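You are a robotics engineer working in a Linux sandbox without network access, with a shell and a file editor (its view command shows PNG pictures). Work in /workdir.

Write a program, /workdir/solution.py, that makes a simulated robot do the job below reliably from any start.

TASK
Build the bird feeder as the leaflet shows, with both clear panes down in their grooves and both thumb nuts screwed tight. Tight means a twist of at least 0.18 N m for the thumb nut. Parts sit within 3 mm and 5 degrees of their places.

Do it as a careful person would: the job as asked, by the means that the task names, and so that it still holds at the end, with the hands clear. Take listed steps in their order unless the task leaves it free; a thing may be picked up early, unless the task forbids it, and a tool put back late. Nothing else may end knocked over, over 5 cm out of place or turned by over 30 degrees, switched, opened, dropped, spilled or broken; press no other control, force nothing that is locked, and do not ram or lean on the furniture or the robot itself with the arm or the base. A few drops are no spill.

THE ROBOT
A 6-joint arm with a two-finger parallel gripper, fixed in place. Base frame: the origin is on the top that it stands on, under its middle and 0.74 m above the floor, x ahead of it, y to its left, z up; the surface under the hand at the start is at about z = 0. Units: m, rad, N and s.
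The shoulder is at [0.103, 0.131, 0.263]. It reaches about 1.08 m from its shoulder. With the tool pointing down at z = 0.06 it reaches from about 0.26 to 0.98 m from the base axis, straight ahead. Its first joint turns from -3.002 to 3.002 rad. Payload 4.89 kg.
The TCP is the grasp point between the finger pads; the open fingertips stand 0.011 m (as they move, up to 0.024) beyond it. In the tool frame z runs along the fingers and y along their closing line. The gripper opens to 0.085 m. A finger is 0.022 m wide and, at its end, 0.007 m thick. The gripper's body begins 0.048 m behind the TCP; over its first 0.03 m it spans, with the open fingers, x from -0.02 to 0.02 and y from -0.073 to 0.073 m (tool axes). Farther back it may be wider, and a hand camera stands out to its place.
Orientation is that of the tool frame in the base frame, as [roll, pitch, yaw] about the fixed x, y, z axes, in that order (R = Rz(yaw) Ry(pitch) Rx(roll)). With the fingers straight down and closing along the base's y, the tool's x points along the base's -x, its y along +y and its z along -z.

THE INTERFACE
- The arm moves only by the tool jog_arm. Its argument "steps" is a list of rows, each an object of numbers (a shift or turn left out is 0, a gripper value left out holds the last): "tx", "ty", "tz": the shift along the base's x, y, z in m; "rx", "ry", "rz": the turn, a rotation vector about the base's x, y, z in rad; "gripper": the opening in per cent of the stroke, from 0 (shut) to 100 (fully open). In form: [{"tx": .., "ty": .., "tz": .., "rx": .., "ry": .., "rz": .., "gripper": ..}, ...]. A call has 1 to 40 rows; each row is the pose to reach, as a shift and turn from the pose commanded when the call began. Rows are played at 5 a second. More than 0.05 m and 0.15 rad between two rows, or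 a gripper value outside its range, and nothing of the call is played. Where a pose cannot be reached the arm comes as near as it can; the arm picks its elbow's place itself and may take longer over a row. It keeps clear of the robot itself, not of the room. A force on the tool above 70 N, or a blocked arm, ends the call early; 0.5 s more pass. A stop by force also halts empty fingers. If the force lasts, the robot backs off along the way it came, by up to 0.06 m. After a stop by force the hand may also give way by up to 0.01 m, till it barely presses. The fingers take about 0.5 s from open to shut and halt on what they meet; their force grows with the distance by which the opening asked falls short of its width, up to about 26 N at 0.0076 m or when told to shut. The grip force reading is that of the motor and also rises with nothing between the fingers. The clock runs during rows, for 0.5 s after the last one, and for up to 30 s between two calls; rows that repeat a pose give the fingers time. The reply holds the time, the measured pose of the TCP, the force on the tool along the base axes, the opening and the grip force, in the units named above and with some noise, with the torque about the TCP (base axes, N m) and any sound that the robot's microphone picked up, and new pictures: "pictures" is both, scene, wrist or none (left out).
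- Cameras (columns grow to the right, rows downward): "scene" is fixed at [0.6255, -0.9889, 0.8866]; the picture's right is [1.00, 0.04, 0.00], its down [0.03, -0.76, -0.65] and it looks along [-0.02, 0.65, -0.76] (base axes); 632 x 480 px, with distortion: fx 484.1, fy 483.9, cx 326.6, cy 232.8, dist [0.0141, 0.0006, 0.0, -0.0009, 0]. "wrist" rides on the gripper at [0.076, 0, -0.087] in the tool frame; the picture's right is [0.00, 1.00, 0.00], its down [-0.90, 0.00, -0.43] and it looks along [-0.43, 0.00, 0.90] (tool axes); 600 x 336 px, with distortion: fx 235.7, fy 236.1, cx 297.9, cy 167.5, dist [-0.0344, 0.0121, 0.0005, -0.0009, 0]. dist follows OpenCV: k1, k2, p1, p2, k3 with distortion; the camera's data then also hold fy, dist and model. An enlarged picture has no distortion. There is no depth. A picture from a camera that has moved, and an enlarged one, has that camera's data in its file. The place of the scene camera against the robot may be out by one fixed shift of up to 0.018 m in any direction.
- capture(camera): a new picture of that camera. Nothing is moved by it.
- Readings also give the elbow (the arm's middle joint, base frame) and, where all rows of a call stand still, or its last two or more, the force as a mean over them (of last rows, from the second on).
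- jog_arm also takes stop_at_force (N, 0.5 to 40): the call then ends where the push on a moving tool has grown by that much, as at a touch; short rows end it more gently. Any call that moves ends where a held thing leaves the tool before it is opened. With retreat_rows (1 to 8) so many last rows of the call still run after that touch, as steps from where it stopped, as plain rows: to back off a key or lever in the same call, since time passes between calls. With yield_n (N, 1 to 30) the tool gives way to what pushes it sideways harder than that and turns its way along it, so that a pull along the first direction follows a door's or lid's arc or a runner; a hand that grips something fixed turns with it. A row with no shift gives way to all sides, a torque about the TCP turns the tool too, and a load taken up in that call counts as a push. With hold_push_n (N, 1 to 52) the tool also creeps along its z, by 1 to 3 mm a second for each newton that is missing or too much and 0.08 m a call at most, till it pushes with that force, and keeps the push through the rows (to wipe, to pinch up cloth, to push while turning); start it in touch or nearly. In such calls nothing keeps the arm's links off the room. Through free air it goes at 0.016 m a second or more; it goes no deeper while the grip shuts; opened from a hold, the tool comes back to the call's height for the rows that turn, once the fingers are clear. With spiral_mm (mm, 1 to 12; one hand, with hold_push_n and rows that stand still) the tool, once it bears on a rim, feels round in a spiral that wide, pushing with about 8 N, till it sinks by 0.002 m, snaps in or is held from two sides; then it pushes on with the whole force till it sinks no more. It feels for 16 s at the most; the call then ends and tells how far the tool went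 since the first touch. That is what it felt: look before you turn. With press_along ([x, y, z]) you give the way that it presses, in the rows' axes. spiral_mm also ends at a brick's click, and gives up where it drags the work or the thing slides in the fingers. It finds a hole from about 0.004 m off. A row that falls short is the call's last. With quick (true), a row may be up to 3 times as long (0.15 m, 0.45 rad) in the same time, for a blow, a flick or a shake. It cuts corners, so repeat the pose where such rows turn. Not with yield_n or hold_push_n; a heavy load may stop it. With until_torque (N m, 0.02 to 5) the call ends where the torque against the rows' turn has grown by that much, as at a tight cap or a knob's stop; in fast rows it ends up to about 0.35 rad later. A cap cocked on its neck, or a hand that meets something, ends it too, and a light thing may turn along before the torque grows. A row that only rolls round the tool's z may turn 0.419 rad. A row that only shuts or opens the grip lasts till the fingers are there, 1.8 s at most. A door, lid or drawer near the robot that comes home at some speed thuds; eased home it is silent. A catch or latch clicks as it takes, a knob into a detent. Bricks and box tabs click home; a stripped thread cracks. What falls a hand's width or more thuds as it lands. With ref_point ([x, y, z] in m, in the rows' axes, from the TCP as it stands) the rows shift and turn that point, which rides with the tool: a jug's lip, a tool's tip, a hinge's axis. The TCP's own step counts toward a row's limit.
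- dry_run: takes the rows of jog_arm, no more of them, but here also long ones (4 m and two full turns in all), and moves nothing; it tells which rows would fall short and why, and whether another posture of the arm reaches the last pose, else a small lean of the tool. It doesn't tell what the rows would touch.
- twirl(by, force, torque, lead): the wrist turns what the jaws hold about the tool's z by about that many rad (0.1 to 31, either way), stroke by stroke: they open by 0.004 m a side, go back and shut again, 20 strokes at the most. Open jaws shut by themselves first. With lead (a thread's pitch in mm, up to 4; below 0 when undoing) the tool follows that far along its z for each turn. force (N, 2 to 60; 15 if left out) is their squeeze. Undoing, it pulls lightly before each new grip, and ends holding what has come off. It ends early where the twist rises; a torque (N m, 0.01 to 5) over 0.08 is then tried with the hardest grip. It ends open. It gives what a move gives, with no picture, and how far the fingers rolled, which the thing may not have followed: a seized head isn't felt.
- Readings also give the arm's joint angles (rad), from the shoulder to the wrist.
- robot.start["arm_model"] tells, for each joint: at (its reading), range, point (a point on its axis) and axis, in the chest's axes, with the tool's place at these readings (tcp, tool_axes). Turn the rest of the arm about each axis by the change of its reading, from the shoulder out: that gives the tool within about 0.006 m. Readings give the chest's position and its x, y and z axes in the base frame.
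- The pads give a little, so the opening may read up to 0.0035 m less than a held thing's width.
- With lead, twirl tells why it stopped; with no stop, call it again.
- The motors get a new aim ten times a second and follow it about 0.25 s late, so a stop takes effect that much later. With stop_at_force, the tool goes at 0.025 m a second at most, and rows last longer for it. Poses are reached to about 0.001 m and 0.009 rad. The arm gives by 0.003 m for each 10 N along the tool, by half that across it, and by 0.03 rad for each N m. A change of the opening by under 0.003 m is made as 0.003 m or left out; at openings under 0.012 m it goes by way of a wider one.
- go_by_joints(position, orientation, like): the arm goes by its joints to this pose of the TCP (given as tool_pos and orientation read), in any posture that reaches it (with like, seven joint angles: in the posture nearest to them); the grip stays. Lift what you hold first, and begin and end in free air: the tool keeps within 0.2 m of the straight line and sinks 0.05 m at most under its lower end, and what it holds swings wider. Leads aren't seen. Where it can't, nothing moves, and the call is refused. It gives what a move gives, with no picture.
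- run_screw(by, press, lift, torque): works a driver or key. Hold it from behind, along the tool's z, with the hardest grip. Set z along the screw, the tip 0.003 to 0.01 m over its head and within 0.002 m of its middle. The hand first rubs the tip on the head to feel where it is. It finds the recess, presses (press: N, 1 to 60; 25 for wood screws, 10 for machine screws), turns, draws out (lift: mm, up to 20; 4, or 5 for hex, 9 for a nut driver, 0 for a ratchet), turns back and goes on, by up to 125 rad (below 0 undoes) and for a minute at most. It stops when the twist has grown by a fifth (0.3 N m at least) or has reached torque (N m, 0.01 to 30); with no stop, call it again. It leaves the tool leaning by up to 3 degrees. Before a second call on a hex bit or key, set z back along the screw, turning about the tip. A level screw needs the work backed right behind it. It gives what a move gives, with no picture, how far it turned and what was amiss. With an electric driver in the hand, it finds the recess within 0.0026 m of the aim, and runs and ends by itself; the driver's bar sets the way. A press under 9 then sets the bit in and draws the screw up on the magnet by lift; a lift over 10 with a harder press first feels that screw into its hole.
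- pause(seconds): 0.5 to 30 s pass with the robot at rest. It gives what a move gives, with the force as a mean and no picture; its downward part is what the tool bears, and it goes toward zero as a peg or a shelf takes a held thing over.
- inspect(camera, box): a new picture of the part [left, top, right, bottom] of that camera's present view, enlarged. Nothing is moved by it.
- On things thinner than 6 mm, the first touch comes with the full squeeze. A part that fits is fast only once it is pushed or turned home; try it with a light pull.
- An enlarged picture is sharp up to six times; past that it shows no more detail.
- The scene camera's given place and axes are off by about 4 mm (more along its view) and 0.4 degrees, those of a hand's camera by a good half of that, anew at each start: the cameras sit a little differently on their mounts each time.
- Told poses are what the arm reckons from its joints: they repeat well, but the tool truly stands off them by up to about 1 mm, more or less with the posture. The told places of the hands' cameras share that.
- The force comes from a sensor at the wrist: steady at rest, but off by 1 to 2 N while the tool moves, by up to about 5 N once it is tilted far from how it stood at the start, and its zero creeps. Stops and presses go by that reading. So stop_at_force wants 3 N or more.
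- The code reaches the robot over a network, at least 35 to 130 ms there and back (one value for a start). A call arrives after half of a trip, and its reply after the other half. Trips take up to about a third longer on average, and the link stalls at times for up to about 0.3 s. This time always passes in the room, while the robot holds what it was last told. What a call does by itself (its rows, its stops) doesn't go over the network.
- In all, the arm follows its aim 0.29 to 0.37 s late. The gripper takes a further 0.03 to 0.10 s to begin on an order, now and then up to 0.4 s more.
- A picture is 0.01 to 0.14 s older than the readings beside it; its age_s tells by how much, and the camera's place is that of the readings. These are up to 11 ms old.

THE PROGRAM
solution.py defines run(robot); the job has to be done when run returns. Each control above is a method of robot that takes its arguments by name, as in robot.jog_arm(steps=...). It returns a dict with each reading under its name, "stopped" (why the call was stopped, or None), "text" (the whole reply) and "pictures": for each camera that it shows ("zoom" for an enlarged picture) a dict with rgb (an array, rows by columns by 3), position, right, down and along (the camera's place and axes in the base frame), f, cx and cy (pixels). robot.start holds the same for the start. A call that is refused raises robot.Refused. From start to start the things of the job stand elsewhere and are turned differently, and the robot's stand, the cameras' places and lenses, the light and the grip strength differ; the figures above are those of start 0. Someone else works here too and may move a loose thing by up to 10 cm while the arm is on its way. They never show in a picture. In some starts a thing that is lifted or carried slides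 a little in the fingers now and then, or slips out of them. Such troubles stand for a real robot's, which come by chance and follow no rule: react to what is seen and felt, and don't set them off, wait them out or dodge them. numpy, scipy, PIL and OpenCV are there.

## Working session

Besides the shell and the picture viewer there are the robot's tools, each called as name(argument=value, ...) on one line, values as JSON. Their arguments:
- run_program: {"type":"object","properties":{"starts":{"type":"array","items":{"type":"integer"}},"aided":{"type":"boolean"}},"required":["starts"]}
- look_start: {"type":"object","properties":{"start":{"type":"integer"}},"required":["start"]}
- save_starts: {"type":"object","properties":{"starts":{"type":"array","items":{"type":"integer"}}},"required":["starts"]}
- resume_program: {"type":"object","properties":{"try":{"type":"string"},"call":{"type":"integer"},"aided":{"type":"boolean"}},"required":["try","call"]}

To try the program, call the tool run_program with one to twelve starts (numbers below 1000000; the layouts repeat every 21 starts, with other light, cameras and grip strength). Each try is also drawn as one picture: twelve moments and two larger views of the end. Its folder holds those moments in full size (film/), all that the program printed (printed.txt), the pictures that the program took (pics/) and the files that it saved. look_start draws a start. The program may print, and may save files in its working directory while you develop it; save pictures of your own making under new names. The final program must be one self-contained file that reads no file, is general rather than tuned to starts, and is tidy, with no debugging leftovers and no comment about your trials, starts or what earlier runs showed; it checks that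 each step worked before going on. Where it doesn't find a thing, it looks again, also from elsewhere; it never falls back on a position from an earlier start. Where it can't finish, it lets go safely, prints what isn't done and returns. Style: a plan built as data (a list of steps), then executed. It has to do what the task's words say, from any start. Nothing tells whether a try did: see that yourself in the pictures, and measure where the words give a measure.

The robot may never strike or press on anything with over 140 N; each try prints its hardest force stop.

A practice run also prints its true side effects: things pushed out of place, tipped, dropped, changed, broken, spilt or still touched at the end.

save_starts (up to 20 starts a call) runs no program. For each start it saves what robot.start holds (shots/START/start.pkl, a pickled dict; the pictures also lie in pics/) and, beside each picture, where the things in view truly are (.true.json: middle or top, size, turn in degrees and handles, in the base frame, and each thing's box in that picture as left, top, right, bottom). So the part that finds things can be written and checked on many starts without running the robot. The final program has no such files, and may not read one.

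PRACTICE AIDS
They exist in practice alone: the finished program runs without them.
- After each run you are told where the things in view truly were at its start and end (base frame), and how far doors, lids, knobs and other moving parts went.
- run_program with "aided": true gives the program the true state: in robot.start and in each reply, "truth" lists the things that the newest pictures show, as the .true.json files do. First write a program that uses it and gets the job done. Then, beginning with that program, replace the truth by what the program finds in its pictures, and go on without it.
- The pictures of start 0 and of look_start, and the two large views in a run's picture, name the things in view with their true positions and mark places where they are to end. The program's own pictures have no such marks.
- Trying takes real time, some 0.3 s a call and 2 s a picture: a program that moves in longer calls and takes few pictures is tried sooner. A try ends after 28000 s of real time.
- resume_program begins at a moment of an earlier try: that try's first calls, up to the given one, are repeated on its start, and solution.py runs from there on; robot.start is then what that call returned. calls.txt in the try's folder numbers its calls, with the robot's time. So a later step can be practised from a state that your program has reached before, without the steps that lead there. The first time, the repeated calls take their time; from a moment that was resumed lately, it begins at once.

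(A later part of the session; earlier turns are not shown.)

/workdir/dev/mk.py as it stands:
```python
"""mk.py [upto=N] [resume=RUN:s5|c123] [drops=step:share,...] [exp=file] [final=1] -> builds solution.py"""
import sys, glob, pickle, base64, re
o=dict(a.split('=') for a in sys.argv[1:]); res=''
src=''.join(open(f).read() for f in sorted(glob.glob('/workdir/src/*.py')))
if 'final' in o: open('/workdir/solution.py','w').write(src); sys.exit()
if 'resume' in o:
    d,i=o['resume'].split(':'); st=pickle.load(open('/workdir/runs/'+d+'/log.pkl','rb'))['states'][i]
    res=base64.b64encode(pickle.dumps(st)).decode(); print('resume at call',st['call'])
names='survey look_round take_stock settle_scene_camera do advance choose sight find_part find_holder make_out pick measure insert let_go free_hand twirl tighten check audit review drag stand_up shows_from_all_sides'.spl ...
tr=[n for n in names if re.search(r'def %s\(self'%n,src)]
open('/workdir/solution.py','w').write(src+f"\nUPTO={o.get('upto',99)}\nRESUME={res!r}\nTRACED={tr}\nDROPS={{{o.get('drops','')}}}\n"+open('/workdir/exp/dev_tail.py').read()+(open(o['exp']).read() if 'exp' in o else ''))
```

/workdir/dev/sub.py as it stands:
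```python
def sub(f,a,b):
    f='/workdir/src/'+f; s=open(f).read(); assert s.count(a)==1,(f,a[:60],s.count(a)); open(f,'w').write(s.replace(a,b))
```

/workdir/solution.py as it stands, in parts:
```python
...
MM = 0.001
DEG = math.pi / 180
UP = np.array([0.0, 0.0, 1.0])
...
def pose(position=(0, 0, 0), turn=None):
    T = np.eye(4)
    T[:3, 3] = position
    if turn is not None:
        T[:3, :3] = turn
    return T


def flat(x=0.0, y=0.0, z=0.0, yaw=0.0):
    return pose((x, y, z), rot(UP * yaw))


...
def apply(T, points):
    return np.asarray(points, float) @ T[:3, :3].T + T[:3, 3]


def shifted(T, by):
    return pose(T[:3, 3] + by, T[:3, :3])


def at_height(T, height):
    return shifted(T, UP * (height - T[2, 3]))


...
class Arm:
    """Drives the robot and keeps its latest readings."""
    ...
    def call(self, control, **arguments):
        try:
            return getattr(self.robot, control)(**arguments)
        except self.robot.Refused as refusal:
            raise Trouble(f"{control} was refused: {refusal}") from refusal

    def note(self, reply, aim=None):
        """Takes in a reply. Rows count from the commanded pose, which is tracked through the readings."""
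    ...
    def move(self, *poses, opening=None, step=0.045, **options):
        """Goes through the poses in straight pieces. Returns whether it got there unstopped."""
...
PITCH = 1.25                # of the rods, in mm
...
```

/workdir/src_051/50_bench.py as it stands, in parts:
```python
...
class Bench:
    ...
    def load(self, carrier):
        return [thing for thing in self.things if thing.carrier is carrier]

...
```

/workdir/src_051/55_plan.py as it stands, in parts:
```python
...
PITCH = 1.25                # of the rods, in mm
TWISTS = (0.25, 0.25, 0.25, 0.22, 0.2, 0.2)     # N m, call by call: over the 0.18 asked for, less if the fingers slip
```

```bash
cd /workdir && cat > exp/x_end4.py <<'EOF'


def run(robot):
    first = robot.pause(seconds=0.5)
    caps = {c: robot.capture(camera=c) for c in ("wrist", "scene")}
    class R:
        start = dict(first, pictures={c: caps[c]["pictures"][c] for c in caps}); Refused = robot.Refused
        def __getattr__(self, n): return getattr(robot, n)
    arm = Arm(R())
    floor = [t for t in caps["scene"]["truth"] if "feeder floor" in str(t)][0]; F = flat(*floor["centre"][:2], 0, floor["yaw"] * DEG)
    turn = arm.aim[:3, :3]
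    eye = np.array(caps["scene"]["pictures"]["scene"]["position"]); mid = apply(F, (0, 0, 0.08))
    arm.move(pose(apply(F, (0, 0, 0.33)), turn))
    arm.move(pose(mid + (eye - mid) * 0.5 - UP * 0.14, turn))
    print("scene", len(robot.capture(camera="scene")["truth"]))
    arm.move(pose(apply(F, (0, 0, 0.33)), turn))
    def peek(x, tag):
        r = robot.capture(camera="wrist")
        print(tag, len(r["truth"]), [(t["name"][-6:], t["centre"], t["yaw"]) for t in r["truth"] if ("nut" in t["name"] or "washer" in t["name"] or "floor" in t["name"]) ])
    for x in (0.07, -0.07):
        top = pose(apply(F, (x, 0, 0.22)), turn)
        arm.move(shifted(top, UP * 0.03), opening=0.045)
        arm.move(top)
        peek(x, f"{x}_0")
        for k, tq in enumerate((0.18, 0.185, 0.2, 0.22, 0.2)):
            arm.move(at_height(top, 0.1568 + 0.011 + 0.0192), step=4 * MM, stop_at_force=6)
            r = arm.note(arm.call("twirl", by=3.0, force=30, torque=tq, lead=PITCH))
            print(tq, [l for l in r["text"].split("\n") if l.startswith(("fingers rolled", "strokes", "stopped"))])
            arm.move(top, step=12 * MM, opening=0.045)
            peek(x, f"{x}_{k+1}")
        arm.move(shifted(top, UP * 0.03))
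    arm.move(pose(apply(F, (0, 0, 0.3)), turn), opening=0.085)
EOF
python3 dev/mk.py final=1 && cat exp/x_end4.py >> solution.py
```

```text
(no output)
```

resume_program(try="051_start125", call=560, aided=true)

```text
start 125: the program ran to its end; ended at 1680 s after 56 calls; force stops 0; side effects: none; picture: runs/055_start125/film.png
truly, at the start (base frame, m): feeder floor middle [0.557, -0.281, 0.085], turned -56.0 degrees; gable middle [0.349, -0.112, 0.061], turned -139.0 degrees; hopper pane middle [0.282, -0.169, 0.044], turned -49.0 degrees; perch middle [0.382, -0.449, 0.02], turned -45.0 degrees; suet peg middle [0.494, -0.549, 0.045], turned -22.0 degrees; suet roll middle [0.76, -0.771, 0.023], turned 145.0 degrees; water dish middle [0.442, -0.022, 0.017], turned 41.0 degrees; sealing washer middle [0.658, -0.733, 0.005], turned -88.0 degrees; gable middle [0.393, -0.074, 0.061], turned -139.0 degrees; hopper pane middle [0.312, -0.143, 0.044], turned -49.0 degrees; perch middle [0.413, -0.418, 0.02], turned -45.0 degrees; suet peg middle [0.512, -0.504, 0.045], turned -22.0 degrees; suet roll middle [0.657, -0.636, 0.023], turned -36.0 degrees; water dish middle [0.225, -0.047, 0.017], turned -19.0 degrees; sealing washer middle [0.605, -0.597, 0.005], turned 64.0 degrees; seed wedge middle [0.309, -0.284, 0.013], turned -45.0 degrees
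truly, at the end (base frame, m): feeder floor middle [0.555, -0.28, 0.085], turned -56.0 degrees; gable middle [0.516, -0.221, 0.073], turned -56.0 degrees; hopper pane middle [0.525, -0.299, 0.068], turned -56.0 degrees; perch middle [0.484, -0.326, 0.036], turned -56.0 degrees; suet peg middle [0.446, -0.198, 0.046], turned 3.0 degrees; suet roll middle [0.447, -0.199, 0.041], turned -140.0 degrees; water dish middle [0.589, -0.411, 0.023], turned -28.0 degrees; sealing washer middle [0.516, -0.221, 0.152], turned -74.0 degrees; gable middle [0.594, -0.338, 0.073], turned 124.0 degrees; perch middle [0.626, -0.233, 0.036], turned -56.0 degrees; suet peg middle [0.664, -0.361, 0.046], turned -3.0 degrees; suet roll middle [0.663, -0.361, 0.041], turned -28.0 degrees; water dish middle [0.521, -0.148, 0.023], turned -76.0 degrees; sealing washer middle [0.594, -0.338, 0.152], turned 83.0 degrees; seed wedge middle [0.554, -0.28, 0.031], turned 124.0 degrees; feeder roof middle [0.555, -0.28, 0.119], turned -56.0 degrees
st rose to the torque asked for']
0.07_4 16 [(' floor', [0.555, -0.28, 0.085], -56.0), ('washer', [0.517, -0.222, 0.152], -74.0), ('washer', [0.595, -0.338, 0.152], 83.0), ('mb nut', [0.594, -0.338, 0.165], -103.0), ('mb nut', [0.516, -0.222, 0.165], -135.0)]
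0.2 ['fingers rolled: 0.017', 'strokes: 2', 'stopped: the twist at the wrist rose to the torque asked for']
0.07_5 16 [(' floor', [0.555, -0.28, 0.085], -56.0), ('washer', [0.517, -0.222, 0.152], -74.0), ('washer', [0.595, -0.338, 0.152], 83.0), ('mb nut', [0.594, -0.338, 0.165], -103.0), ('mb nut', [0.516, -0.222, 0.165], -135.0)]
-0.07_0 16 [(' floor', [0.555, -0.28, 0.085], -56.0), ('washer', [0.517, -0.222, 0.152], -74.0), ('washer', [0.595, -0.338, 0.152], 83.0), ('mb nut', [0.594, -0.338, 0.165], -103.0), ('mb nut', [0.516, -0.222, 0.165], -135.0)]
0.18 ['fingers rolled: 0.017', 'strokes: 2', 'stopped: the twist at the wrist rose to the torque asked for']
-0.07_1 16 [(' floor', [0.555, -0.28, 0.085], -56.0), ('washer', [0.517, -0.222, 0.152], -74.0), ('washer', [0.595, -0.338, 0.152], 83.0), ('mb nut', [0.594, -0.338, 0.165], -103.0), ('mb nut', [0.516, -0.222, 0.165], -135.0)]
0.185 ['fingers rolled: 0.017', 'strokes: 2', 'stopped: the twist at the wrist rose to the torque asked for']
-0.07_2 16 [(' floor', [0.555, -0.28, 0.085], -56.0), ('washer', [0.517, -0.222, 0.152], -74.0), ('washer', [0.595, -0.338, 0.152], 83.0), ('mb nut', [0.594, -0.338, 0.165], -103.0), ('mb nut', [0.516, -0.222, 0.165], -135.0)]
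0.2 ['fingers rolled: 0.017', 'strokes: 2', 'stopped: the twist at the wrist rose to the torque asked for']
-0.07_3 16 [(' floor', [0.555, -0.28, 0.085], -56.0), ('washer', [0.516, -0.221, 0.152], -74.0), ('washer', [0.594, -0.338, 0.152], 83.0), ('mb nut', [0.594, -0.338, 0.165], -103.0), ('mb nut', [0.516, -0.221, 0.165], -135.0)]
0.22 ['fingers rolled: 0.14', 'strokes: 2', 'stopped: the twist at the wrist rose to the torque asked for']
-0.07_4 16 [(' floor', [0.555, -0.279, 0.085], -56.0), ('washer', [0.516, -0.221, 0.152], -74.0), ('washer', [0.594, -0.337, 0.152], 83.0), ('mb nut', [0.594, -0.337, 0.165], -103.0), ('mb nut', [0.516, -0.221, 0.165], -135.0)]
0.2 ['fingers rolled: 1.012', 'strokes: 4', 'stopped: the twist at the wrist rose to the torque asked for']
-0.07_5 16 [(' floor', [0.555, -0.28, 0.085], -56.0), ('washer', [0.516, -0.221, 0.152], -74.0), ('washer', [0.594, -0.338, 0.152], 83.0), ('mb nut', [0.594, -0.338, 0.165], -103.0), ('mb nut', [0.516, -0.221, 0.165], -135.0)]
```

```bash
cd /workdir && head -11 runs/055_start125/printed.txt | sed 's/.*washer[^)]*), //' | cut -c1-200
```

```text
scene 16
('mb nut', [0.595, -0.338, 0.165], -100.0), ('mb nut', [0.517, -0.222, 0.165], -135.0)]
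0.18 ['fingers rolled: 0.279', 'strokes: 2', 'stopped: the twist at the wrist rose to the torque asked for']
('mb nut', [0.595, -0.338, 0.165], -100.0), ('mb nut', [0.517, -0.222, 0.165], -135.0)]
0.185 ['fingers rolled: 1.414', 'strokes: 3', 'stopped: the twist at the wrist rose to the torque asked for']
('mb nut', [0.594, -0.338, 0.165], -101.0), ('mb nut', [0.516, -0.222, 0.165], -135.0)]
0.2 ['fingers rolled: 3.002', 'strokes: 5']
('mb nut', [0.594, -0.338, 0.165], -102.0), ('mb nut', [0.516, -0.222, 0.165], -135.0)]
0.22 ['fingers rolled: 1.885', 'strokes: 3', 'stopped: the twist at the wrist rose to the torque asked for']
('mb nut', [0.594, -0.338, 0.165], -103.0), ('mb nut', [0.516, -0.222, 0.165], -135.0)]
0.2 ['fingers rolled: 0.017', 'strokes: 2', 'stopped: the twist at the wrist rose to the torque asked for']
```

```bash
cd /workdir; for d in runs/02[5-9]_* runs/0[345]*_start*; do n=$(grep -c twirl $d/calls.txt 2>/dev/null); [ "${n:-0}" -ge 6 ] && echo -n "$(basename $d | sed 's/_start/:/')=$n "; done; echo; grep -n "twirl" runs/051_start12[3-7]/calls.txt | awk -F'[: ]' '{print $1,$3,$4}' | head -40; python3 - <<'EOF'
import pickle,glob
for f in sorted(glob.glob('/workdir/runs/04[24]_*/log.pkl'))[:1]:
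    d=pickle.load(open(f,'rb')); print(f,d.keys())
EOF
```

```text
025:43=6 025:45=6 025:47=6 025:49=6 025:51=6 025:53=6 025:55=6 025:56=6 025:57=6 025:58=6 025:59=6 025:61=6 026:28=6 026:32=8 026:42=6 026:44=6 026:46=6 026:48=6 026:50=6 026:52=6 026:53=6 026:54=6 026:60=6 026:64=6 027:44=12 028:32=14 029:65=6 029:68=8 029:70=6 029:74=6 029:75=6 041:77=6 041:78=6 041:79=6 041:80=6 041:81=6 041:82=6 041:84=6 041:85=6 041:86=6 041:93=6 041:97=6 042:76=8 042:87=6 042:88=6 042:89=6 042:90=6 042:91=6 042:92=6 042:93=6 042:95=6 042:96=7 042:97=6 044:1008=6 044:1009=6 044:1010=6 044:1011=6 044:1015=6 044:1019=6 044:1022=6 044:1023=6 044:1024=6 044:1025=43 044:1026=6 044:1027=6 046:1025=6 047:105=6 047:106=6 047:107=6 047:108=6 047:110=6 047:111=6 047:112=6 047:114=6 047:115=6 047:20=6 051:116=6 051:117=6 051:118=6 051:119=6 051:120=6 051:121=6 051:122=6 051:123=6 051:124=6 051:125=8 051:126=6 051:127=6 052:125=10 053:125=16 054:125=8 055:125=18 
runs/051_start123/calls.txt 453 827.5
runs/051_start123/calls.txt 454 890.9
runs/051_start123/calls.txt 455 927.0
runs/051_start123/calls.txt 492 1051.8
runs/051_start123/calls.txt 493 1116.0
runs/051_start123/calls.txt 494 1150.2
runs/051_start124/calls.txt 441 766.3
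runs/051_start124/calls.txt 442 827.3
runs/051_start124/calls.txt 443 860.7
runs/051_start124/calls.txt 475 971.3
runs/051_start124/calls.txt 476 1033.6
runs/051_start124/calls.txt 477 1067.6
runs/051_start125/calls.txt 509 901.6
runs/051_start125/calls.txt 510 963.7
runs/051_start125/calls.txt 511 1041.9
runs/051_start125/calls.txt 512 1091.6
runs/051_start125/calls.txt 543 1203.6
runs/051_start125/calls.txt 544 1265.1
runs/051_start125/calls.txt 545 1331.7
runs/051_start125/calls.txt 546 1406.6
runs/051_start126/calls.txt 427 790.6
runs/051_start126/calls.txt 428 854.3
runs/051_start126/calls.txt 429 888.7
runs/051_start126/calls.txt 461 1003.4
runs/051_start126/calls.txt 462 1067.5
runs/051_start126/calls.txt 463 1103.5
runs/051_start127/calls.txt 422 785.8
runs/051_start127/calls.txt 423 849.7
runs/051_start127/calls.txt 424 885.5
runs/051_start127/calls.txt 448 990.5
runs/051_start127/calls.txt 449 1055.1
runs/051_start127/calls.txt 450 1092.2
/workdir/runs/042_start76/log.pkl dict_keys(['log', 'states', 'world', 'mounts'])
```

```bash
cd /workdir && python3 - <<'EOF'
exec(open('/workdir/dev/sub.py').read())
sub('55_plan.py',"TWISTS = (0.25, 0.25, 0.25, 0.22, 0.2, 0.2)     # N m,","TWISTS = (0.25, 0.25, 0.25, 0.22, 0.2, 0.185)   # N m,")
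EOF
python3 dev/mk.py final=1 && diff solution.py solution_051_final.py; cp -r src src_056; cp solution.py solution_056_final.py; python3 -c "import ast;ast.parse(open('solution.py').read())"; grep -n "open(\|pickle\|truth\|imwrite\|sleep" solution.py; grep -n "#" solution.py | cut -c1-170
```

```text
1337c1337
< TWISTS = (0.25, 0.25, 0.25, 0.22, 0.2, 0.185)   # N m, call by call: over the 0.18 asked for, less if the fingers slip
---
> TWISTS = (0.25, 0.25, 0.25, 0.22, 0.2, 0.2)     # N m, call by call: over the 0.18 asked for, less if the fingers slip
22:# ---------------------------------------------------------------- geometry
130:# ---------------------------------------------------------------- shapes
143:        self.solids = NO_SOLIDS                     # outward normal and offset of each face
144:        self.edges = np.zeros((0, 7))               # point, direction, signed radius of a round flank
145:        self.skin = np.zeros((0, 3))                # points all over the surface
146:        self.paint = {}                             # colour: points that show it
315:# ---------------------------------------------------------------- the kit
407:    depth: float                # how far the fingertips may go beyond the point
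416:    turns: int = 2              # it looks the same at this many turns about z; 0 if it is round
417:    pinches: tuple = ()         # the best first
418:    lies: tuple = ((0, 0),)     # roll and pitch at which it can rest, the usual one first
419:    flips: bool = False         # it looks the same upside down
420:    propped: int = 0            # so many of its lies need its holder
421:    holds: tuple = ()           # (kind, pose) of what a holder comes with
488:# ---------------------------------------------------------------- pictures
490:# Hue and its spread in degrees, then the least and the most depth of colour.
494:TONES = np.array([[0.3, 1, 0], [0.5, -1, 1], [0.2, 0, -1]], np.float32)     # brightness and two colour differences
671:    match: float            # share of the edges in sight that were found where the pose puts them
672:    count: int              # edge points in sight
673:    colour: float = 0.0     # how much more of the thing's colour lies on it than around it
723:# ---------------------------------------------------------------- finding things
862:        # It lies on top of all things, or under the eaves, or on the bare table close beside something.
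931:# ---------------------------------------------------------------- the robot's body
934:PIVOT = np.array([0.06, 0.0, 0.263])            # where the first two joint axes cross
990:                         math.hypot(*(T[:3, 3] - PIVOT)[:2]) - 0.125)       # to the robot's own body
992:                          0.2 * min(2.8 - self.bend, 3.02 - abs(self.roll), 2.9 - abs(self.swing)))    # to any limit
1026:# ---------------------------------------------------------------- moving and looking
1120:# ---------------------------------------------------------------- what stands where
1125:    local: np.ndarray           # its pose on its carrier
1126:    carrier: "Thing" = None     # the holder or the feeder floor that it moves with; None on the table
1127:    past: tuple = ()            # its latest poses from which no grip led straight to its place
1172:        self.lost = []          # parts that are not where they were last seen
1173:        self.table = None       # outward normal and offset of each side of the stretch that is known to be table
1174:        self.walls = []         # those of its sides along which a wall may stand
1289:# ---------------------------------------------------------------- the leaflet's steps
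1295:    place: tuple            # x, y, z and turn
1296:    entry: float            # height of the part where it first meets what guides it
1297:    rolls: tuple = (0,)     # how it may be rolled about its length while it is set down
1298:    thread: float = 0.0     # how much of the way down it is screwed
1326:PLAN = [Step(WEDGE, (0, 0, 18, 0), 24, rolls=(7, -7)),      # upright, the hand's camera would meet a rod
1336:PITCH = 1.25                # of the rods, in mm
1337:TWISTS = (0.25, 0.25, 0.25, 0.22, 0.2, 0.185)   # N m, call by call: over the 0.18 asked for, less if the fingers slip
1340:# ---------------------------------------------------------------- ways for the hand
1342:HOVER = 27 * MM             # the least room under a carried part, which may slide down in the fingers
1411:# ---------------------------------------------------------------- grips
1415:    tool: np.ndarray        # the tool in the part's frame
1450:    carrier: Thing          # None for the table
1451:    seats: list             # poses on the carrier, any of which will do
1452:    travel: float = 0.0     # how far it sinks into what guides it
1463:    index: int              # which of the part's like poses the grip is laid out in
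1465:    way: np.ndarray         # the direction from which the hand comes
1472:    turn: np.ndarray        # turns the part's frame into the one that the grip is laid out in
1580:# ---------------------------------------------------------------- parts that no grip reaches
1625:# ---------------------------------------------------------------- getting to know the table
1628:# Where the hand looks from, in the feeder floor's frame: x, y, the way it faces, and whether the floor is enlarged.
1644:        self.hold = 0.0         # the opening at which the fingers shut on what they hold
1645:        self.tried = []         # where the hand has been in vain, and the drags that have been made
1646:        self.caution = {}       # once the hand has met something on its way, it feels its way for the rest of the step
1727:    # The first look round
1830:    # Keeping track
1969:# ---------------------------------------------------------------- building
1986:        self.parts = {}         # step: the part that has been chosen for it
1987:        self.done = set()       # the steps whose parts are in their places
1988:        self.tight = set()      # the nuts that have been screwed tight
1990:    # Taking a part
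2079:    # Setting it down
2116:            # The hand gives way after a stop, so it feels its way down once more.
2192:    # Nuts
2218:    # Checking
2264:    # The steps
2348:        except Exception as trouble:    # whatever it is, the hand still lets go safely
```

run_program(starts=[128,129,130,131,132,133,134,135,136,137,138,139], aided=false)

```text
start 128: the program ran to its end; ended at 1158 s after 491 calls; force stops 0; side effects: none; picture: runs/056_start128/film.png
truly, at the start (base frame, m): feeder floor middle [0.536, -0.296, 0.085], turned -42.0 degrees; gable middle [0.315, -0.086, 0.061], turned -104.0 degrees; hopper pane middle [0.293, -0.172, 0.044], turned -14.0 degrees; perch middle [0.393, -0.437, 0.02], turned -54.0 degrees; suet peg middle [0.494, -0.539, 0.045], turned -54.0 degrees; suet roll middle [0.663, -0.505, 0.023], turned -41.0 degrees; water dish middle [0.276, -0.404, 0.017], turned 43.0 degrees; sealing washer middle [0.658, -0.591, 0.005], turned -106.0 degrees; gable middle [0.329, -0.031, 0.061], turned -104.0 degrees; hopper pane middle [0.303, -0.133, 0.044], turned -14.0 degrees; perch middle [0.429, -0.411, 0.02], turned -54.0 degrees; suet peg middle [0.533, -0.51, 0.045], turned -54.0 degrees; suet roll middle [0.606, -0.675, 0.023], turned 12.0 degrees; water dish middle [0.188, -0.196, 0.017], turned 109.0 degrees; sealing washer middle [0.731, -0.25, 0.005], turned 178.0 degrees; seed wedge middle [0.296, -0.332, 0.013], turned -51.0 degrees
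truly, at the end (base frame, m): feeder floor middle [0.535, -0.295, 0.085], turned -42.0 degrees; gable middle [0.587, -0.341, 0.073], turned 138.0 degrees; perch middle [0.478, -0.359, 0.036], turned -42.0 degrees; suet peg middle [0.409, -0.244, 0.046], turned -52.0 degrees; suet roll middle [0.661, -0.347, 0.041], turned -30.0 degrees; water dish middle [0.601, -0.413, 0.023], turned 81.0 degrees; sealing washer middle [0.482, -0.248, 0.152], turned -102.0 degrees; gable middle [0.483, -0.249, 0.073], turned -42.0 degrees; hopper pane middle [0.511, -0.322, 0.068], turned -42.0 degrees; perch middle [0.591, -0.232, 0.036], turned -42.0 degrees; suet peg middle [0.66, -0.346, 0.046], turned -30.0 degrees; suet roll middle [0.409, -0.244, 0.041], turned 19.0 degrees; water dish middle [0.469, -0.176, 0.023], turned 162.0 degrees; sealing washer middle [0.586, -0.341, 0.152], turned 163.0 degrees; feeder roof middle [0.535, -0.295, 0.119], turned 138.0 degrees; thumb nut middle [0.482, -0.249, 0.165], turned 34.0 degrees
The bird feeder is built.

start 129: the program ran to its end; ended at 1313 s after 554 calls; force stops 0; side effects: none; picture: runs/056_start129/film.png
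truly, at the start (base frame, m): feeder floor middle [0.565, -0.273, 0.085], turned -40.0 degrees; gable middle [0.385, -0.077, 0.061], turned -143.0 degrees; hopper pane middle [0.314, -0.13, 0.044], turned -53.0 degrees; perch middle [0.405, -0.459, 0.02], turned -37.0 degrees; suet peg middle [0.482, -0.547, 0.045], turned -48.0 degrees; suet roll middle [0.848, -0.667, 0.023], turned 37.0 degrees; water dish middle [0.269, -0.199, 0.017], turned -16.0 degrees; sealing washer middle [0.772, -0.595, 0.005], turned 8.0 degrees; gable middle [0.431, -0.043, 0.061], turned -143.0 degrees; hopper pane middle [0.346, -0.106, 0.044], turned -53.0 degrees; perch middle [0.431, -0.423, 0.02], turned -37.0 degrees; suet peg middle [0.518, -0.515, 0.045], turned -48.0 degrees; suet roll middle [0.72, -0.704, 0.023], turned 177.0 degrees; water dish middle [0.294, 0.005, 0.017], turned -50.0 degrees; sealing washer middle [0.593, -0.535, 0.005], turned 120.0 degrees; seed wedge middle [0.328, -0.278, 0.013], turned -34.0 degrees
truly, at the end (base frame, m): feeder floor middle [0.563, -0.271, 0.085], turned -40.0 degrees; gable middle [0.618, -0.316, 0.073], turned 140.0 degrees; hopper pane middle [0.541, -0.299, 0.068], turned -40.0 degrees; perch middle [0.51, -0.337, 0.036], turned -40.0 degrees; suet peg middle [0.436, -0.223, 0.046], turned -40.0 degrees; suet roll middle [0.436, -0.224, 0.041], turned 94.0 degrees; water dish middle [0.633, -0.388, 0.023], turned 26.0 degrees; sealing washer middle [0.51, -0.226, 0.152], turned 142.0 degrees; gable middle [0.51, -0.227, 0.073], turned -39.0 degrees; perch middle [0.618, -0.206, 0.036], turned -40.0 degrees; suet peg middle [0.691, -0.319, 0.046], turned -25.0 degrees; suet roll middle [0.691, -0.318, 0.041], turned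 -169.0 degrees; water dish middle [0.494, -0.155, 0.023], turned -23.0 degrees; sealing washer middle [0.618, -0.316, 0.152], turned 133.0 degrees; seed wedge middle [0.564, -0.271, 0.031], turned -40.0 degrees; feeder roof middle [0.564, -0.271, 0.119], turned -39.0 degrees
Trouble with the seed wedge: the seed wedge left the fingers
Trouble with the suet roll: the suet roll left the fingers
The bird feeder is built.

start 130: the program ran to its end; ended at 1156 s after 499 calls; force stops 0; side effects: none; picture: runs/056_start130/film.png
truly, at the start (base frame, m): feeder floor middle [0.526, -0.285, 0.085], turned -49.0 degrees; gable middle [0.355, -0.056, 0.061], turned -141.0 degrees; hopper pane middle [0.286, -0.112, 0.044], turned -51.0 degrees; perch middle [0.376, -0.441, 0.02], turned -56.0 degrees; suet peg middle [0.481, -0.543, 0.045], turned -36.0 degrees; suet roll middle [0.719, -0.659, 0.023], turned -116.0 degrees; water dish middle [0.238, -0.32, 0.017], turned 139.0 degrees; sealing washer middle [0.657, -0.475, 0.005], turned -14.0 degrees; gable middle [0.399, -0.019, 0.061], turned -141.0 degrees; hopper pane middle [0.317, -0.087, 0.044], turned -51.0 degrees; perch middle [0.412, -0.417, 0.02], turned -56.0 degrees; suet peg middle [0.509, -0.504, 0.045], turned -36.0 degrees; suet roll middle [0.629, -0.691, 0.023], turned -43.0 degrees; water dish middle [0.189, -0.152, 0.017], turned -32.0 degrees; sealing washer middle [0.639, -0.561, 0.005], turned 46.0 degrees; seed wedge middle [0.3, -0.287, 0.013], turned -46.0 degrees
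truly, at the end (base frame, m): feeder floor middle [0.524, -0.284, 0.085], turned -49.0 degrees; gable middle [0.57, -0.338, 0.073], turned 130.0 degrees; hopper pane middle [0.498, -0.308, 0.068], turned -49.0 degrees; perch middle [0.46, -0.34, 0.036], turned -50.0 degrees; suet peg middle [0.407, -0.216, 0.046], turned -24.0 degrees; suet roll middle [0.408, -0.218, 0.041], turned 30.0 degrees; water dish middle [0.573, -0.411, 0.023], turned 166.0 degrees; sealing washer middle [0.57, -0.337, 0.152], turned -12.0 degrees; gable middle [0.479, -0.231, 0.073], turned -49.0 degrees; perch middle [0.589, -0.23, 0.036], turned -49.0 degrees; suet peg middle [0.641, -0.352, 0.046], turned -19.0 degrees; suet roll middle [0.642, -0.352, 0.041], turned -57.0 degrees; water dish middle [0.476, -0.157, 0.023], turned 36.0 degrees; sealing washer middle [0.479, -0.231, 0.152], turned 52.0 degrees; seed wedge middle [0.524, -0.285, 0.031], turned 131.0 degrees; feeder roof middle [0.525, -0.285, 0.119], turned -49.0 degrees
Trouble with the suet roll: the suet roll left the fingers
The bird feeder is built.

start 131: the program ran to its end; ended at 1183 s after 523 calls; force stops 0; side effects: none; picture: runs/056_start131/film.png
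truly, at the start (base frame, m): feeder floor middle [0.268, 0.533, 0.085], turned 56.0 degrees; gable middle [0.069, 0.337, 0.061], turned -38.0 degrees; hopper pane middle [0.138, 0.282, 0.044], turned 52.0 degrees; perch middle [0.483, 0.404, 0.02], turned 47.0 degrees; suet peg middle [0.578, 0.504, 0.045], turned 39.0 degrees; suet roll middle [0.704, 0.769, 0.023], turned 143.0 degrees; water dish middle [0.239, 0.21, 0.017], turned -11.0 degrees; sealing washer middle [0.518, 0.614, 0.005], turned 57.0 degrees; gable middle [0.024, 0.372, 0.061], turned -38.0 degrees; hopper pane middle [0.107, 0.306, 0.044], turned 52.0 degrees; perch middle [0.451, 0.434, 0.02], turned 47.0 degrees; suet peg middle [0.548, 0.542, 0.045], turned 39.0 degrees; suet roll middle [0.684, 0.628, 0.023], turned 101.0 degrees; water dish middle [0.332, 0.243, 0.017], turned 176.0 degrees; sealing washer middle [0.74, 0.693, 0.005], turned 122.0 degrees; seed wedge middle [0.301, 0.325, 0.013], turned 45.0 degrees
truly, at the end (base frame, m): feeder floor middle [0.267, 0.533, 0.085], turned 56.0 degrees; gable middle [0.306, 0.59, 0.073], turned -124.0 degrees; perch middle [0.337, 0.485, 0.036], turned 56.0 degrees; suet peg middle [0.231, 0.402, 0.046], turned 55.0 degrees; suet roll middle [0.233, 0.402, 0.041], turned -106.0 degrees; water dish middle [0.158, 0.453, 0.023], turned -2.0 degrees; sealing washer middle [0.306, 0.591, 0.152], turned 65.0 degrees; gable middle [0.227, 0.475, 0.073], turned 56.0 degrees; perch middle [0.197, 0.581, 0.036], turned 55.0 degrees; suet peg middle [0.302, 0.664, 0.046], turned 49.0 degrees; suet roll middle [0.302, 0.664, 0.041], turned 119.0 degrees; water dish middle [0.377, 0.613, 0.023], turned -157.0 degrees; sealing washer middle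 [0.228, 0.475, 0.152], turned 128.0 degrees; feeder roof middle [0.267, 0.533, 0.119], turned 56.0 degrees; thumb nut middle [0.227, 0.475, 0.165], turned 88.0 degrees; thumb nut middle [0.306, 0.59, 0.165], turned -24.0 degrees
The bird feeder is built.

start 132: the program ran to its end; ended at 1081 s after 487 calls; force stops 0; side effects: none; picture: runs/056_start132/film.png
truly, at the start (base frame, m): feeder floor middle [0.508, -0.302, 0.085], turned -31.0 degrees; gable middle [0.355, -0.089, 0.061], turned -140.0 degrees; hopper pane middle [0.287, -0.147, 0.044], turned -50.0 degrees; perch middle [0.394, -0.505, 0.02], turned -59.0 degrees; suet peg middle [0.465, -0.61, 0.045], turned -57.0 degrees; suet roll middle [0.565, -0.632, 0.023], turned -163.0 degrees; water dish middle [0.223, -0.418, 0.017], turned 7.0 degrees; sealing washer middle [0.523, -0.677, 0.005], turned -128.0 degrees; gable middle [0.398, -0.052, 0.061], turned -140.0 degrees; hopper pane middle [0.318, -0.121, 0.044], turned -50.0 degrees; perch middle [0.432, -0.483, 0.02], turned -59.0 degrees; suet peg middle [0.505, -0.584, 0.045], turned -57.0 degrees; suet roll middle [0.724, -0.797, 0.023], turned 13.0 degrees; water dish middle [0.225, -0.189, 0.017], turned 118.0 degrees; sealing washer middle [0.598, -0.688, 0.005], turned 152.0 degrees; seed wedge middle [0.306, -0.381, 0.013], turned -56.0 degrees
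truly, at the end (base frame, m): feeder floor middle [0.507, -0.3, 0.085], turned -32.0 degrees; gable middle [0.567, -0.337, 0.073], turned 148.0 degrees; hopper pane middle [0.489, -0.33, 0.068], turned -32.0 degrees; perch middle [0.463, -0.372, 0.036], turned -32.0 degrees; suet peg middle [0.375, -0.271, 0.046], turned -37.0 degrees; suet roll middle [0.64, -0.328, 0.041], turned -145.0 degrees; water dish middle [0.422, -0.194, 0.023], turned 45.0 degrees; sealing washer middle [0.567, -0.337, 0.152], turned -106.0 degrees; gable middle [0.448, -0.263, 0.073], turned -32.0 degrees; perch middle [0.552, -0.228, 0.036], turned -32.0 degrees; suet peg middle [0.64, -0.329, 0.046], turned -46.0 degrees; suet roll middle [0.375, -0.271, 0.041], turned 75.0 degrees; water dish middle [0.593, -0.406, 0.023], turned 130.0 degrees; sealing washer middle [0.448, -0.263, 0.152], turned 162.0 degrees; seed wedge middle [0.508, -0.299, 0.031], turned -32.0 degrees; feeder roof middle [0.508, -0.3, 0.119], turned 148.0 degrees
The bird feeder is built.

start 133: the program ran to its end; ended at 1097 s after 455 calls; force stops 0; side effects: none; picture: runs/056_start133/film.png
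truly, at the start (base frame, m): feeder floor middle [0.519, -0.328, 0.085], turned -42.0 degrees; gable middle [0.351, -0.044, 0.061], turned -127.0 degrees; hopper pane middle [0.297, -0.115, 0.044], turned -37.0 degrees; perch middle [0.375, -0.49, 0.02], turned -31.0 degrees; suet peg middle [0.447, -0.584, 0.045], turned -55.0 degrees; suet roll middle [0.541, -0.665, 0.023], turned 5.0 degrees; water dish middle [0.16, -0.329, 0.017], turned 178.0 degrees; sealing washer middle [0.616, -0.773, 0.005], turned -12.0 degrees; gable middle [0.385, 0.001, 0.061], turned -127.0 degrees; hopper pane middle [0.321, -0.083, 0.044], turned -37.0 degrees; perch middle [0.397, -0.452, 0.02], turned -31.0 degrees; suet peg middle [0.486, -0.557, 0.045], turned -55.0 degrees; suet roll middle [0.668, -0.73, 0.023], turned 53.0 degrees; water dish middle [0.253, -0.201, 0.017], turned -27.0 degrees; sealing washer middle [0.67, -0.469, 0.005], turned -88.0 degrees; seed wedge middle [0.288, -0.309, 0.013], turned -54.0 degrees
truly, at the end (base frame, m): feeder floor middle [0.518, -0.326, 0.085], turned -43.0 degrees; gable middle [0.57, -0.374, 0.073], turned 137.0 degrees; perch middle [0.461, -0.389, 0.036], turned -43.0 degrees; suet peg middle [0.394, -0.273, 0.046], turned -50.0 degrees; suet roll middle [0.643, -0.38, 0.041], turned 18.0 degrees; water dish middle [0.455, -0.207, 0.023], turned -132.0 degrees; sealing washer middle [0.467, -0.279, 0.152], turned -17.0 degrees; gable middle [0.467, -0.279, 0.073], turned -43.0 degrees; hopper pane middle [0.494, -0.352, 0.068], turned -43.0 degrees; perch middle [0.576, -0.264, 0.036], turned -43.0 degrees; suet peg middle [0.643, -0.38, 0.046], turned -27.0 degrees; suet roll middle [0.394, -0.273, 0.041], turned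 -154.0 degrees; water dish middle [0.581, -0.446, 0.023], turned -31.0 degrees; sealing washer middle [0.57, -0.373, 0.152], turned -81.0 degrees; feeder roof middle [0.519, -0.327, 0.119], turned -43.0 degrees; thumb nut middle [0.569, -0.374, 0.165], turned 65.0 degrees
The bird feeder is built.

start 134: the program ran to its end; ended at 1082 s after 478 calls; force stops 0; side effects: none; picture: runs/056_start134/film.png
truly, at the start (base frame, m): feeder floor middle [0.527, -0.312, 0.085], turned -45.0 degrees; gable middle [0.343, -0.101, 0.061], turned -159.0 degrees; hopper pane middle [0.26, -0.132, 0.044], turned -69.0 degrees; perch middle [0.392, -0.456, 0.02], turned -49.0 degrees; suet peg middle [0.48, -0.562, 0.045], turned -35.0 degrees; suet roll middle [0.626, -0.698, 0.023], turned -26.0 degrees; water dish middle [0.279, -0.427, 0.017], turned -146.0 degrees; sealing washer middle [0.432, -0.62, 0.005], turned -36.0 degrees; gable middle [0.396, -0.081, 0.061], turned -159.0 degrees; hopper pane middle [0.297, -0.118, 0.044], turned -69.0 degrees; perch middle [0.426, -0.427, 0.02], turned -49.0 degrees; suet peg middle [0.508, -0.523, 0.045], turned -35.0 degrees; suet roll middle [0.791, -0.703, 0.023], turned 89.0 degrees; water dish middle [0.171, -0.28, 0.017], turned -63.0 degrees; sealing washer middle [0.75, -0.417, 0.005], turned 134.0 degrees; seed wedge middle [0.265, -0.256, 0.013], turned -38.0 degrees
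truly, at the end (base frame, m): feeder floor middle [0.526, -0.31, 0.085], turned -45.0 degrees; gable middle [0.477, -0.261, 0.073], turned -45.0 degrees; hopper pane middle [0.501, -0.337, 0.068], turned -45.0 degrees; perch middle [0.467, -0.37, 0.036], turned -45.0 degrees; suet peg middle [0.404, -0.251, 0.046], turned -40.0 degrees; suet roll middle [0.648, -0.37, 0.041], turned -15.0 degrees; water dish middle [0.585, -0.433, 0.023], turned -117.0 degrees; sealing washer middle [0.477, -0.261, 0.152], turned -14.0 degrees; gable middle [0.576, -0.36, 0.073], turned 135.0 degrees; perch middle [0.587, -0.25, 0.036], turned -45.0 degrees; suet peg middle [0.648, -0.37, 0.046], turned -22.0 degrees; suet roll middle [0.404, -0.251, 0.041], turned 129.0 degrees; water dish middle [0.468, -0.188, 0.023], turned -10.0 degrees; sealing washer middle [0.576, -0.36, 0.152], turned 134.0 degrees; seed wedge middle [0.527, -0.31, 0.031], turned 135.0 degrees; feeder roof middle [0.527, -0.311, 0.119], turned -45.0 degrees
The bird feeder is built.

start 135: the program ran to its end; ended at 1199 s after 520 calls; force stops 0; side effects: none; picture: runs/056_start135/film.png
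truly, at the start (base frame, m): feeder floor middle [0.573, -0.311, 0.085], turned -39.0 degrees; gable middle [0.35, -0.056, 0.061], turned -106.0 degrees; hopper pane middle [0.325, -0.141, 0.044], turned -16.0 degrees; perch middle [0.453, -0.478, 0.02], turned -46.0 degrees; suet peg middle [0.535, -0.564, 0.045], turned -46.0 degrees; suet roll middle [0.713, -0.772, 0.023], turned -162.0 degrees; water dish middle [0.276, -0.368, 0.017], turned 85.0 degrees; sealing washer middle [0.373, -0.481, 0.005], turned 149.0 degrees; gable middle [0.366, -0.002, 0.061], turned -106.0 degrees; hopper pane middle [0.336, -0.103, 0.044], turned -16.0 degrees; perch middle [0.484, -0.448, 0.02], turned -46.0 degrees; suet peg middle [0.57, -0.53, 0.045], turned -46.0 degrees; suet roll middle [0.86, -0.668, 0.023], turned -106.0 degrees; water dish middle [0.243, -0.209, 0.017], turned 40.0 degrees; sealing washer middle [0.726, -0.452, 0.005], turned -127.0 degrees; seed wedge middle [0.379, -0.352, 0.013], turned -57.0 degrees
truly, at the end (base frame, m): feeder floor middle [0.561, -0.284, 0.085], turned -40.0 degrees; gable middle [0.615, -0.329, 0.073], turned 140.0 degrees; perch middle [0.507, -0.349, 0.036], turned -40.0 degrees; suet peg middle [0.434, -0.236, 0.046], turned -41.0 degrees; suet roll middle [0.434, -0.237, 0.041], turned -142.0 degrees; water dish middle [0.63, -0.401, 0.023], turned 124.0 degrees; sealing washer middle [0.507, -0.239, 0.152], turned 173.0 degrees; gable middle [0.507, -0.24, 0.073], turned -40.0 degrees; hopper pane middle [0.538, -0.312, 0.068], turned -40.0 degrees; perch middle [0.616, -0.22, 0.036], turned -40.0 degrees; suet peg middle [0.688, -0.332, 0.046], turned -22.0 degrees; suet roll middle [0.687, -0.332, 0.041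], turned -162.0 degrees; water dish middle [0.492, -0.168, 0.023], turned 58.0 degrees; sealing washer middle [0.615, -0.329, 0.152], turned -118.0 degrees; feeder roof middle [0.562, -0.284, 0.119], turned -40.0 degrees; thumb nut middle [0.615, -0.329, 0.165], turned 145.0 degrees
The bird feeder is built.

start 136: the program ran to its end; ended at 1153 s after 514 calls; force stops 0; side effects: none; picture: runs/056_start136/film.png
truly, at the start (base frame, m): feeder floor middle [0.552, -0.271, 0.085], turned -47.0 degrees; gable middle [0.351, -0.098, 0.061], turned -127.0 degrees; hopper pane middle [0.298, -0.169, 0.044], turned -37.0 degrees; perch middle [0.389, -0.431, 0.02], turned -57.0 degrees; suet peg middle [0.477, -0.56, 0.045], turned -52.0 degrees; suet roll middle [0.667, -0.546, 0.023], turned -82.0 degrees; water dish middle [0.331, 0.079, 0.017], turned -149.0 degrees; sealing washer middle [0.78, -0.692, 0.005], turned 106.0 degrees; gable middle [0.385, -0.052, 0.061], turned -127.0 degrees; hopper pane middle [0.322, -0.137, 0.044], turned -37.0 degrees; perch middle [0.426, -0.407, 0.02], turned -57.0 degrees; suet peg middle [0.514, -0.53, 0.045], turned -52.0 degrees; suet roll middle [0.568, -0.624, 0.023], turned -158.0 degrees; water dish middle [0.184, -0.187, 0.017], turned -7.0 degrees; sealing washer middle [0.714, -0.648, 0.005], turned 19.0 degrees; seed wedge middle [0.285, -0.273, 0.013], turned -36.0 degrees
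truly, at the end (base frame, m): feeder floor middle [0.55, -0.269, 0.085], turned -47.0 degrees; gable middle [0.597, -0.32, 0.073], turned 132.0 degrees; hopper pane middle [0.523, -0.294, 0.068], turned -47.0 degrees; perch middle [0.488, -0.327, 0.036], turned -47.0 degrees; suet peg middle [0.43, -0.206, 0.046], turned -32.0 degrees; suet roll middle [0.67, -0.333, 0.041], turned -63.0 degrees; water dish middle [0.497, -0.145, 0.023], turned 166.0 degrees; sealing washer middle [0.503, -0.218, 0.152], turned 102.0 degrees; gable middle [0.502, -0.218, 0.073], turned -48.0 degrees; perch middle [0.613, -0.212, 0.036], turned -47.0 degrees; suet peg middle [0.67, -0.333, 0.046], turned -24.0 degrees; suet roll middle [0.43, -0.206, 0.041], turned -140.0 degrees; water dish middle [0.604, -0.394, 0.023], turned -22.0 degrees; sealing washer middle [0.597, -0.32, 0.152], turned 27.0 degrees; seed wedge middle [0.55, -0.27, 0.031], turned -47.0 degrees; feeder roof middle [0.55, -0.269, 0.119], turned 133.0 degrees
Trouble with the seed wedge: the seed wedge left the fingers
The bird feeder is built.

start 137: the program ran to its end; ended at 1199 s after 516 calls; force stops 0; side effects: none; picture: runs/056_start137/film.png
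truly, at the start (base frame, m): feeder floor middle [0.576, -0.26, 0.085], turned -45.0 degrees; gable middle [0.405, -0.055, 0.061], turned -148.0 degrees; hopper pane middle [0.33, -0.102, 0.044], turned -58.0 degrees; perch middle [0.408, -0.449, 0.02], turned -41.0 degrees; suet peg middle [0.513, -0.505, 0.045], turned -55.0 degrees; suet roll middle [0.648, -0.586, 0.023], turned 117.0 degrees; water dish middle [0.213, -0.235, 0.017], turned -136.0 degrees; sealing washer middle [0.691, -0.754, 0.005], turned 139.0 degrees; gable middle [0.453, -0.025, 0.061], turned -148.0 degrees; hopper pane middle [0.364, -0.081, 0.044], turned -58.0 degrees; perch middle [0.437, -0.416, 0.02], turned -41.0 degrees; suet peg middle [0.553, -0.478, 0.045], turned -55.0 degrees; suet roll middle [0.722, -0.67, 0.023], turned -147.0 degrees; water dish middle [0.253, -0.172, 0.017], turned -31.0 degrees; sealing washer middle [0.573, -0.666, 0.005], turned -90.0 degrees; seed wedge middle [0.292, -0.32, 0.013], turned -3.0 degrees
truly, at the end (base frame, m): feeder floor middle [0.575, -0.259, 0.085], turned -45.0 degrees; gable middle [0.525, -0.21, 0.073], turned -45.0 degrees; hopper pane middle [0.55, -0.284, 0.068], turned -45.0 degrees; perch middle [0.515, -0.319, 0.036], turned -45.0 degrees; suet peg middle [0.452, -0.201, 0.046], turned -22.0 degrees; suet roll middle [0.698, -0.316, 0.041], turned 121.0 degrees; water dish middle [0.515, -0.137, 0.023], turned -103.0 degrees; sealing washer middle [0.525, -0.21, 0.152], turned 157.0 degrees; gable middle [0.625, -0.308, 0.073], turned 135.0 degrees; perch middle [0.635, -0.198, 0.036], turned -44.0 degrees; suet peg middle [0.698, -0.316, 0.046], turned -39.0 degrees; suet roll middle [0.453, -0.201, 0.041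], turned -145.0 degrees; water dish middle [0.635, -0.38, 0.023], turned 3.0 degrees; sealing washer middle [0.625, -0.308, 0.152], turned -75.0 degrees; seed wedge middle [0.575, -0.26, 0.031], turned -44.0 degrees; feeder roof middle [0.576, -0.259, 0.119], turned 136.0 degrees
Trouble with the suet peg: the suet peg left the fingers
The bird feeder is built.

start 138: the program ran to its end; ended at 1295 s after 579 calls; force stops 0; side effects: none; picture: runs/056_start138/film.png
truly, at the start (base frame, m): feeder floor middle [0.62, 0.002, 0.085], turned -12.0 degrees; gable middle [0.364, 0.022, 0.061], turned -103.0 degrees; hopper pane middle [0.343, -0.064, 0.044], turned -13.0 degrees; perch middle [0.617, -0.213, 0.02], turned 6.0 degrees; suet peg middle [0.749, -0.218, 0.045], turned -7.0 degrees; suet roll middle [1.072, -0.192, 0.023], turned -119.0 degrees; water dish middle [0.452, -0.255, 0.017], turned -168.0 degrees; sealing washer middle [0.629, -0.271, 0.005], turned -110.0 degrees; gable middle [0.377, 0.077, 0.061], turned -103.0 degrees; hopper pane middle [0.352, -0.025, 0.044], turned -13.0 degrees; perch middle [0.613, -0.169, 0.02], turned 6.0 degrees; suet peg middle [0.755, -0.17, 0.045], turned -7.0 degrees; suet roll middle [0.823, -0.241, 0.023], turned -116.0 degrees; water dish middle [0.17, -0.071, 0.017], turned 37.0 degrees; sealing washer middle [0.873, -0.144, 0.005], turned 166.0 degrees; seed wedge middle [0.454, -0.172, 0.013], turned 7.0 degrees
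truly, at the end (base frame, m): feeder floor middle [0.618, 0.003, 0.085], turned -12.0 degrees; gable middle [0.55, 0.017, 0.073], turned -12.0 degrees; perch middle [0.601, -0.08, 0.036], turned -12.0 degrees; suet peg middle [0.484, -0.015, 0.046], turned -6.0 degrees; suet roll middle [0.484, -0.015, 0.041], turned -1.0 degrees; water dish middle [0.735, -0.068, 0.023], turned -127.0 degrees; sealing washer middle [0.687, -0.011, 0.152], turned -78.0 degrees; gable middle [0.687, -0.012, 0.073], turned 168.0 degrees; perch middle [0.636, 0.085, 0.036], turned -12.0 degrees; suet peg middle [0.753, 0.02, 0.046], turned 6.0 degrees; suet roll middle [0.753, 0.02, 0.041], turned -107.0 degrees; water dish middle [0.503, 0.073, 0.023], turned 84.0 degrees; sealing washer middle [0.551, 0.017, 0.152], turned 178.0 degrees; feeder roof middle [0.619, 0.003, 0.119], turned -12.0 degrees; thumb nut middle [0.55, 0.017, 0.165], turned 88.0 degrees; thumb nut middle [0.687, -0.012, 0.165], turned -114.0 degrees
Trouble with the suet peg: the suet peg left the fingers
The bird feeder is built.

start 139: the program ran to its end; ended at 1138 s after 480 calls; force stops 0; side effects: none; picture: runs/056_start139/film.png
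truly, at the start (base frame, m): feeder floor middle [0.542, -0.256, 0.085], turned -39.0 degrees; gable middle [0.303, -0.126, 0.061], turned -133.0 degrees; hopper pane middle [0.242, -0.191, 0.044], turned -43.0 degrees; perch middle [0.408, -0.431, 0.02], turned -54.0 degrees; suet peg middle [0.514, -0.559, 0.045], turned -81.0 degrees; suet roll middle [0.693, -0.631, 0.023], turned -159.0 degrees; water dish middle [0.233, -0.305, 0.017], turned -30.0 degrees; sealing washer middle [0.809, -0.363, 0.005], turned 12.0 degrees; gable middle [0.341, -0.084, 0.061], turned -133.0 degrees; hopper pane middle [0.27, -0.162, 0.044], turned -43.0 degrees; perch middle [0.444, -0.405, 0.02], turned -54.0 degrees; suet peg middle [0.562, -0.551, 0.045], turned -81.0 degrees; suet roll middle [0.843, -0.703, 0.023], turned -164.0 degrees; water dish middle [0.361, 0.072, 0.017], turned -38.0 degrees; sealing washer middle [0.628, -0.494, 0.005], turned -54.0 degrees; seed wedge middle [0.316, -0.326, 0.013], turned 38.0 degrees
truly, at the end (base frame, m): feeder floor middle [0.541, -0.255, 0.085], turned -39.0 degrees; gable middle [0.487, -0.21, 0.073], turned -40.0 degrees; hopper pane middle [0.518, -0.283, 0.068], turned -39.0 degrees; perch middle [0.488, -0.32, 0.036], turned -40.0 degrees; suet peg middle [0.414, -0.208, 0.046], turned -69.0 degrees; suet roll middle [0.668, -0.301, 0.041], turned -143.0 degrees; water dish middle [0.612, -0.371, 0.023], turned 15.0 degrees; sealing washer middle [0.487, -0.21, 0.152], turned 10.0 degrees; gable middle [0.595, -0.299, 0.073], turned 140.0 degrees; perch middle [0.595, -0.19, 0.036], turned -40.0 degrees; suet peg middle [0.668, -0.301, 0.046], turned -64.0 degrees; suet roll middle [0.414, -0.208, 0.041],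 turned -75.0 degrees; water dish middle [0.471, -0.139, 0.023], turned -73.0 degrees; sealing washer middle [0.595, -0.298, 0.152], turned -36.0 degrees; seed wedge middle [0.541, -0.255, 0.031], turned 140.0 degrees; feeder roof middle [0.542, -0.255, 0.119], turned 141.0 degrees
The bird feeder is built.
```

```bash
cd /workdir && cmp solution.py solution_056_final.py && echo same; cat dev/endsheet.py; python3 dev/endsheet.py $(ls runs | grep ^056_); for d in runs/056_*; do echo -n "$(basename $d): twirls $(grep -c twirl $d/calls.txt); "; done
```

```text
same
import sys,glob,json,cv2,numpy as np,os
pre,post=[],[]
for run in sys.argv[1:]:
    fs=sorted(glob.glob(f'/workdir/runs/{run}/pics/*.png'),key=lambda f:int(os.path.basename(f).split('_')[0]))
    pairs=[(a,b) for a,b in zip(fs,fs[1:]) if 'wrist' in a and 'zoom' in b]
    def green(f):
        h=cv2.cvtColor(cv2.imread(f),cv2.COLOR_BGR2HSV); return ((h[...,0]>35)&(h[...,0]<85)&(h[...,1]>50)).mean()
    def low(f): return json.load(open(f[:-3]+'json'))['position'][2]<.24
    k=next(i for i,(a,b) in enumerate(pairs) if i>len(pairs)*.55 and green(b)>.2 and low(a))
    for L,f in ((pre,pairs[k-1][1]),(post,pairs[-1][1])):
        im=cv2.resize(cv2.imread(f),(500,280),interpolation=cv2.INTER_AREA); im=(255*(im/255.)**.75).astype(np.uint8)
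        cv2.putText(im,run[4:]+' '+os.path.basename(f)[:3],(4,16),0,.55,(0,255,255),2); L.append(im)
for L,o in ((pre,'o.png'),(post,'o2.png')):
    L+=[L[0]*0]*(-len(L)%3); cv2.imwrite('/workdir/dev/'+o,np.vstack([np.hstack(L[i:i+3]) for i in range(0,len(L),3)]))
056_start128: twirls 6; 056_start129: twirls 7; 056_start130: twirls 6; 056_start131: twirls 6; 056_start132: twirls 6; 056_start133: twirls 6; 056_start134: twirls 6; 056_start135: twirls 6; 056_start136: twirls 6; 056_start137: twirls 6; 056_start138: twirls 6; 056_start139: twirls 6; 
```

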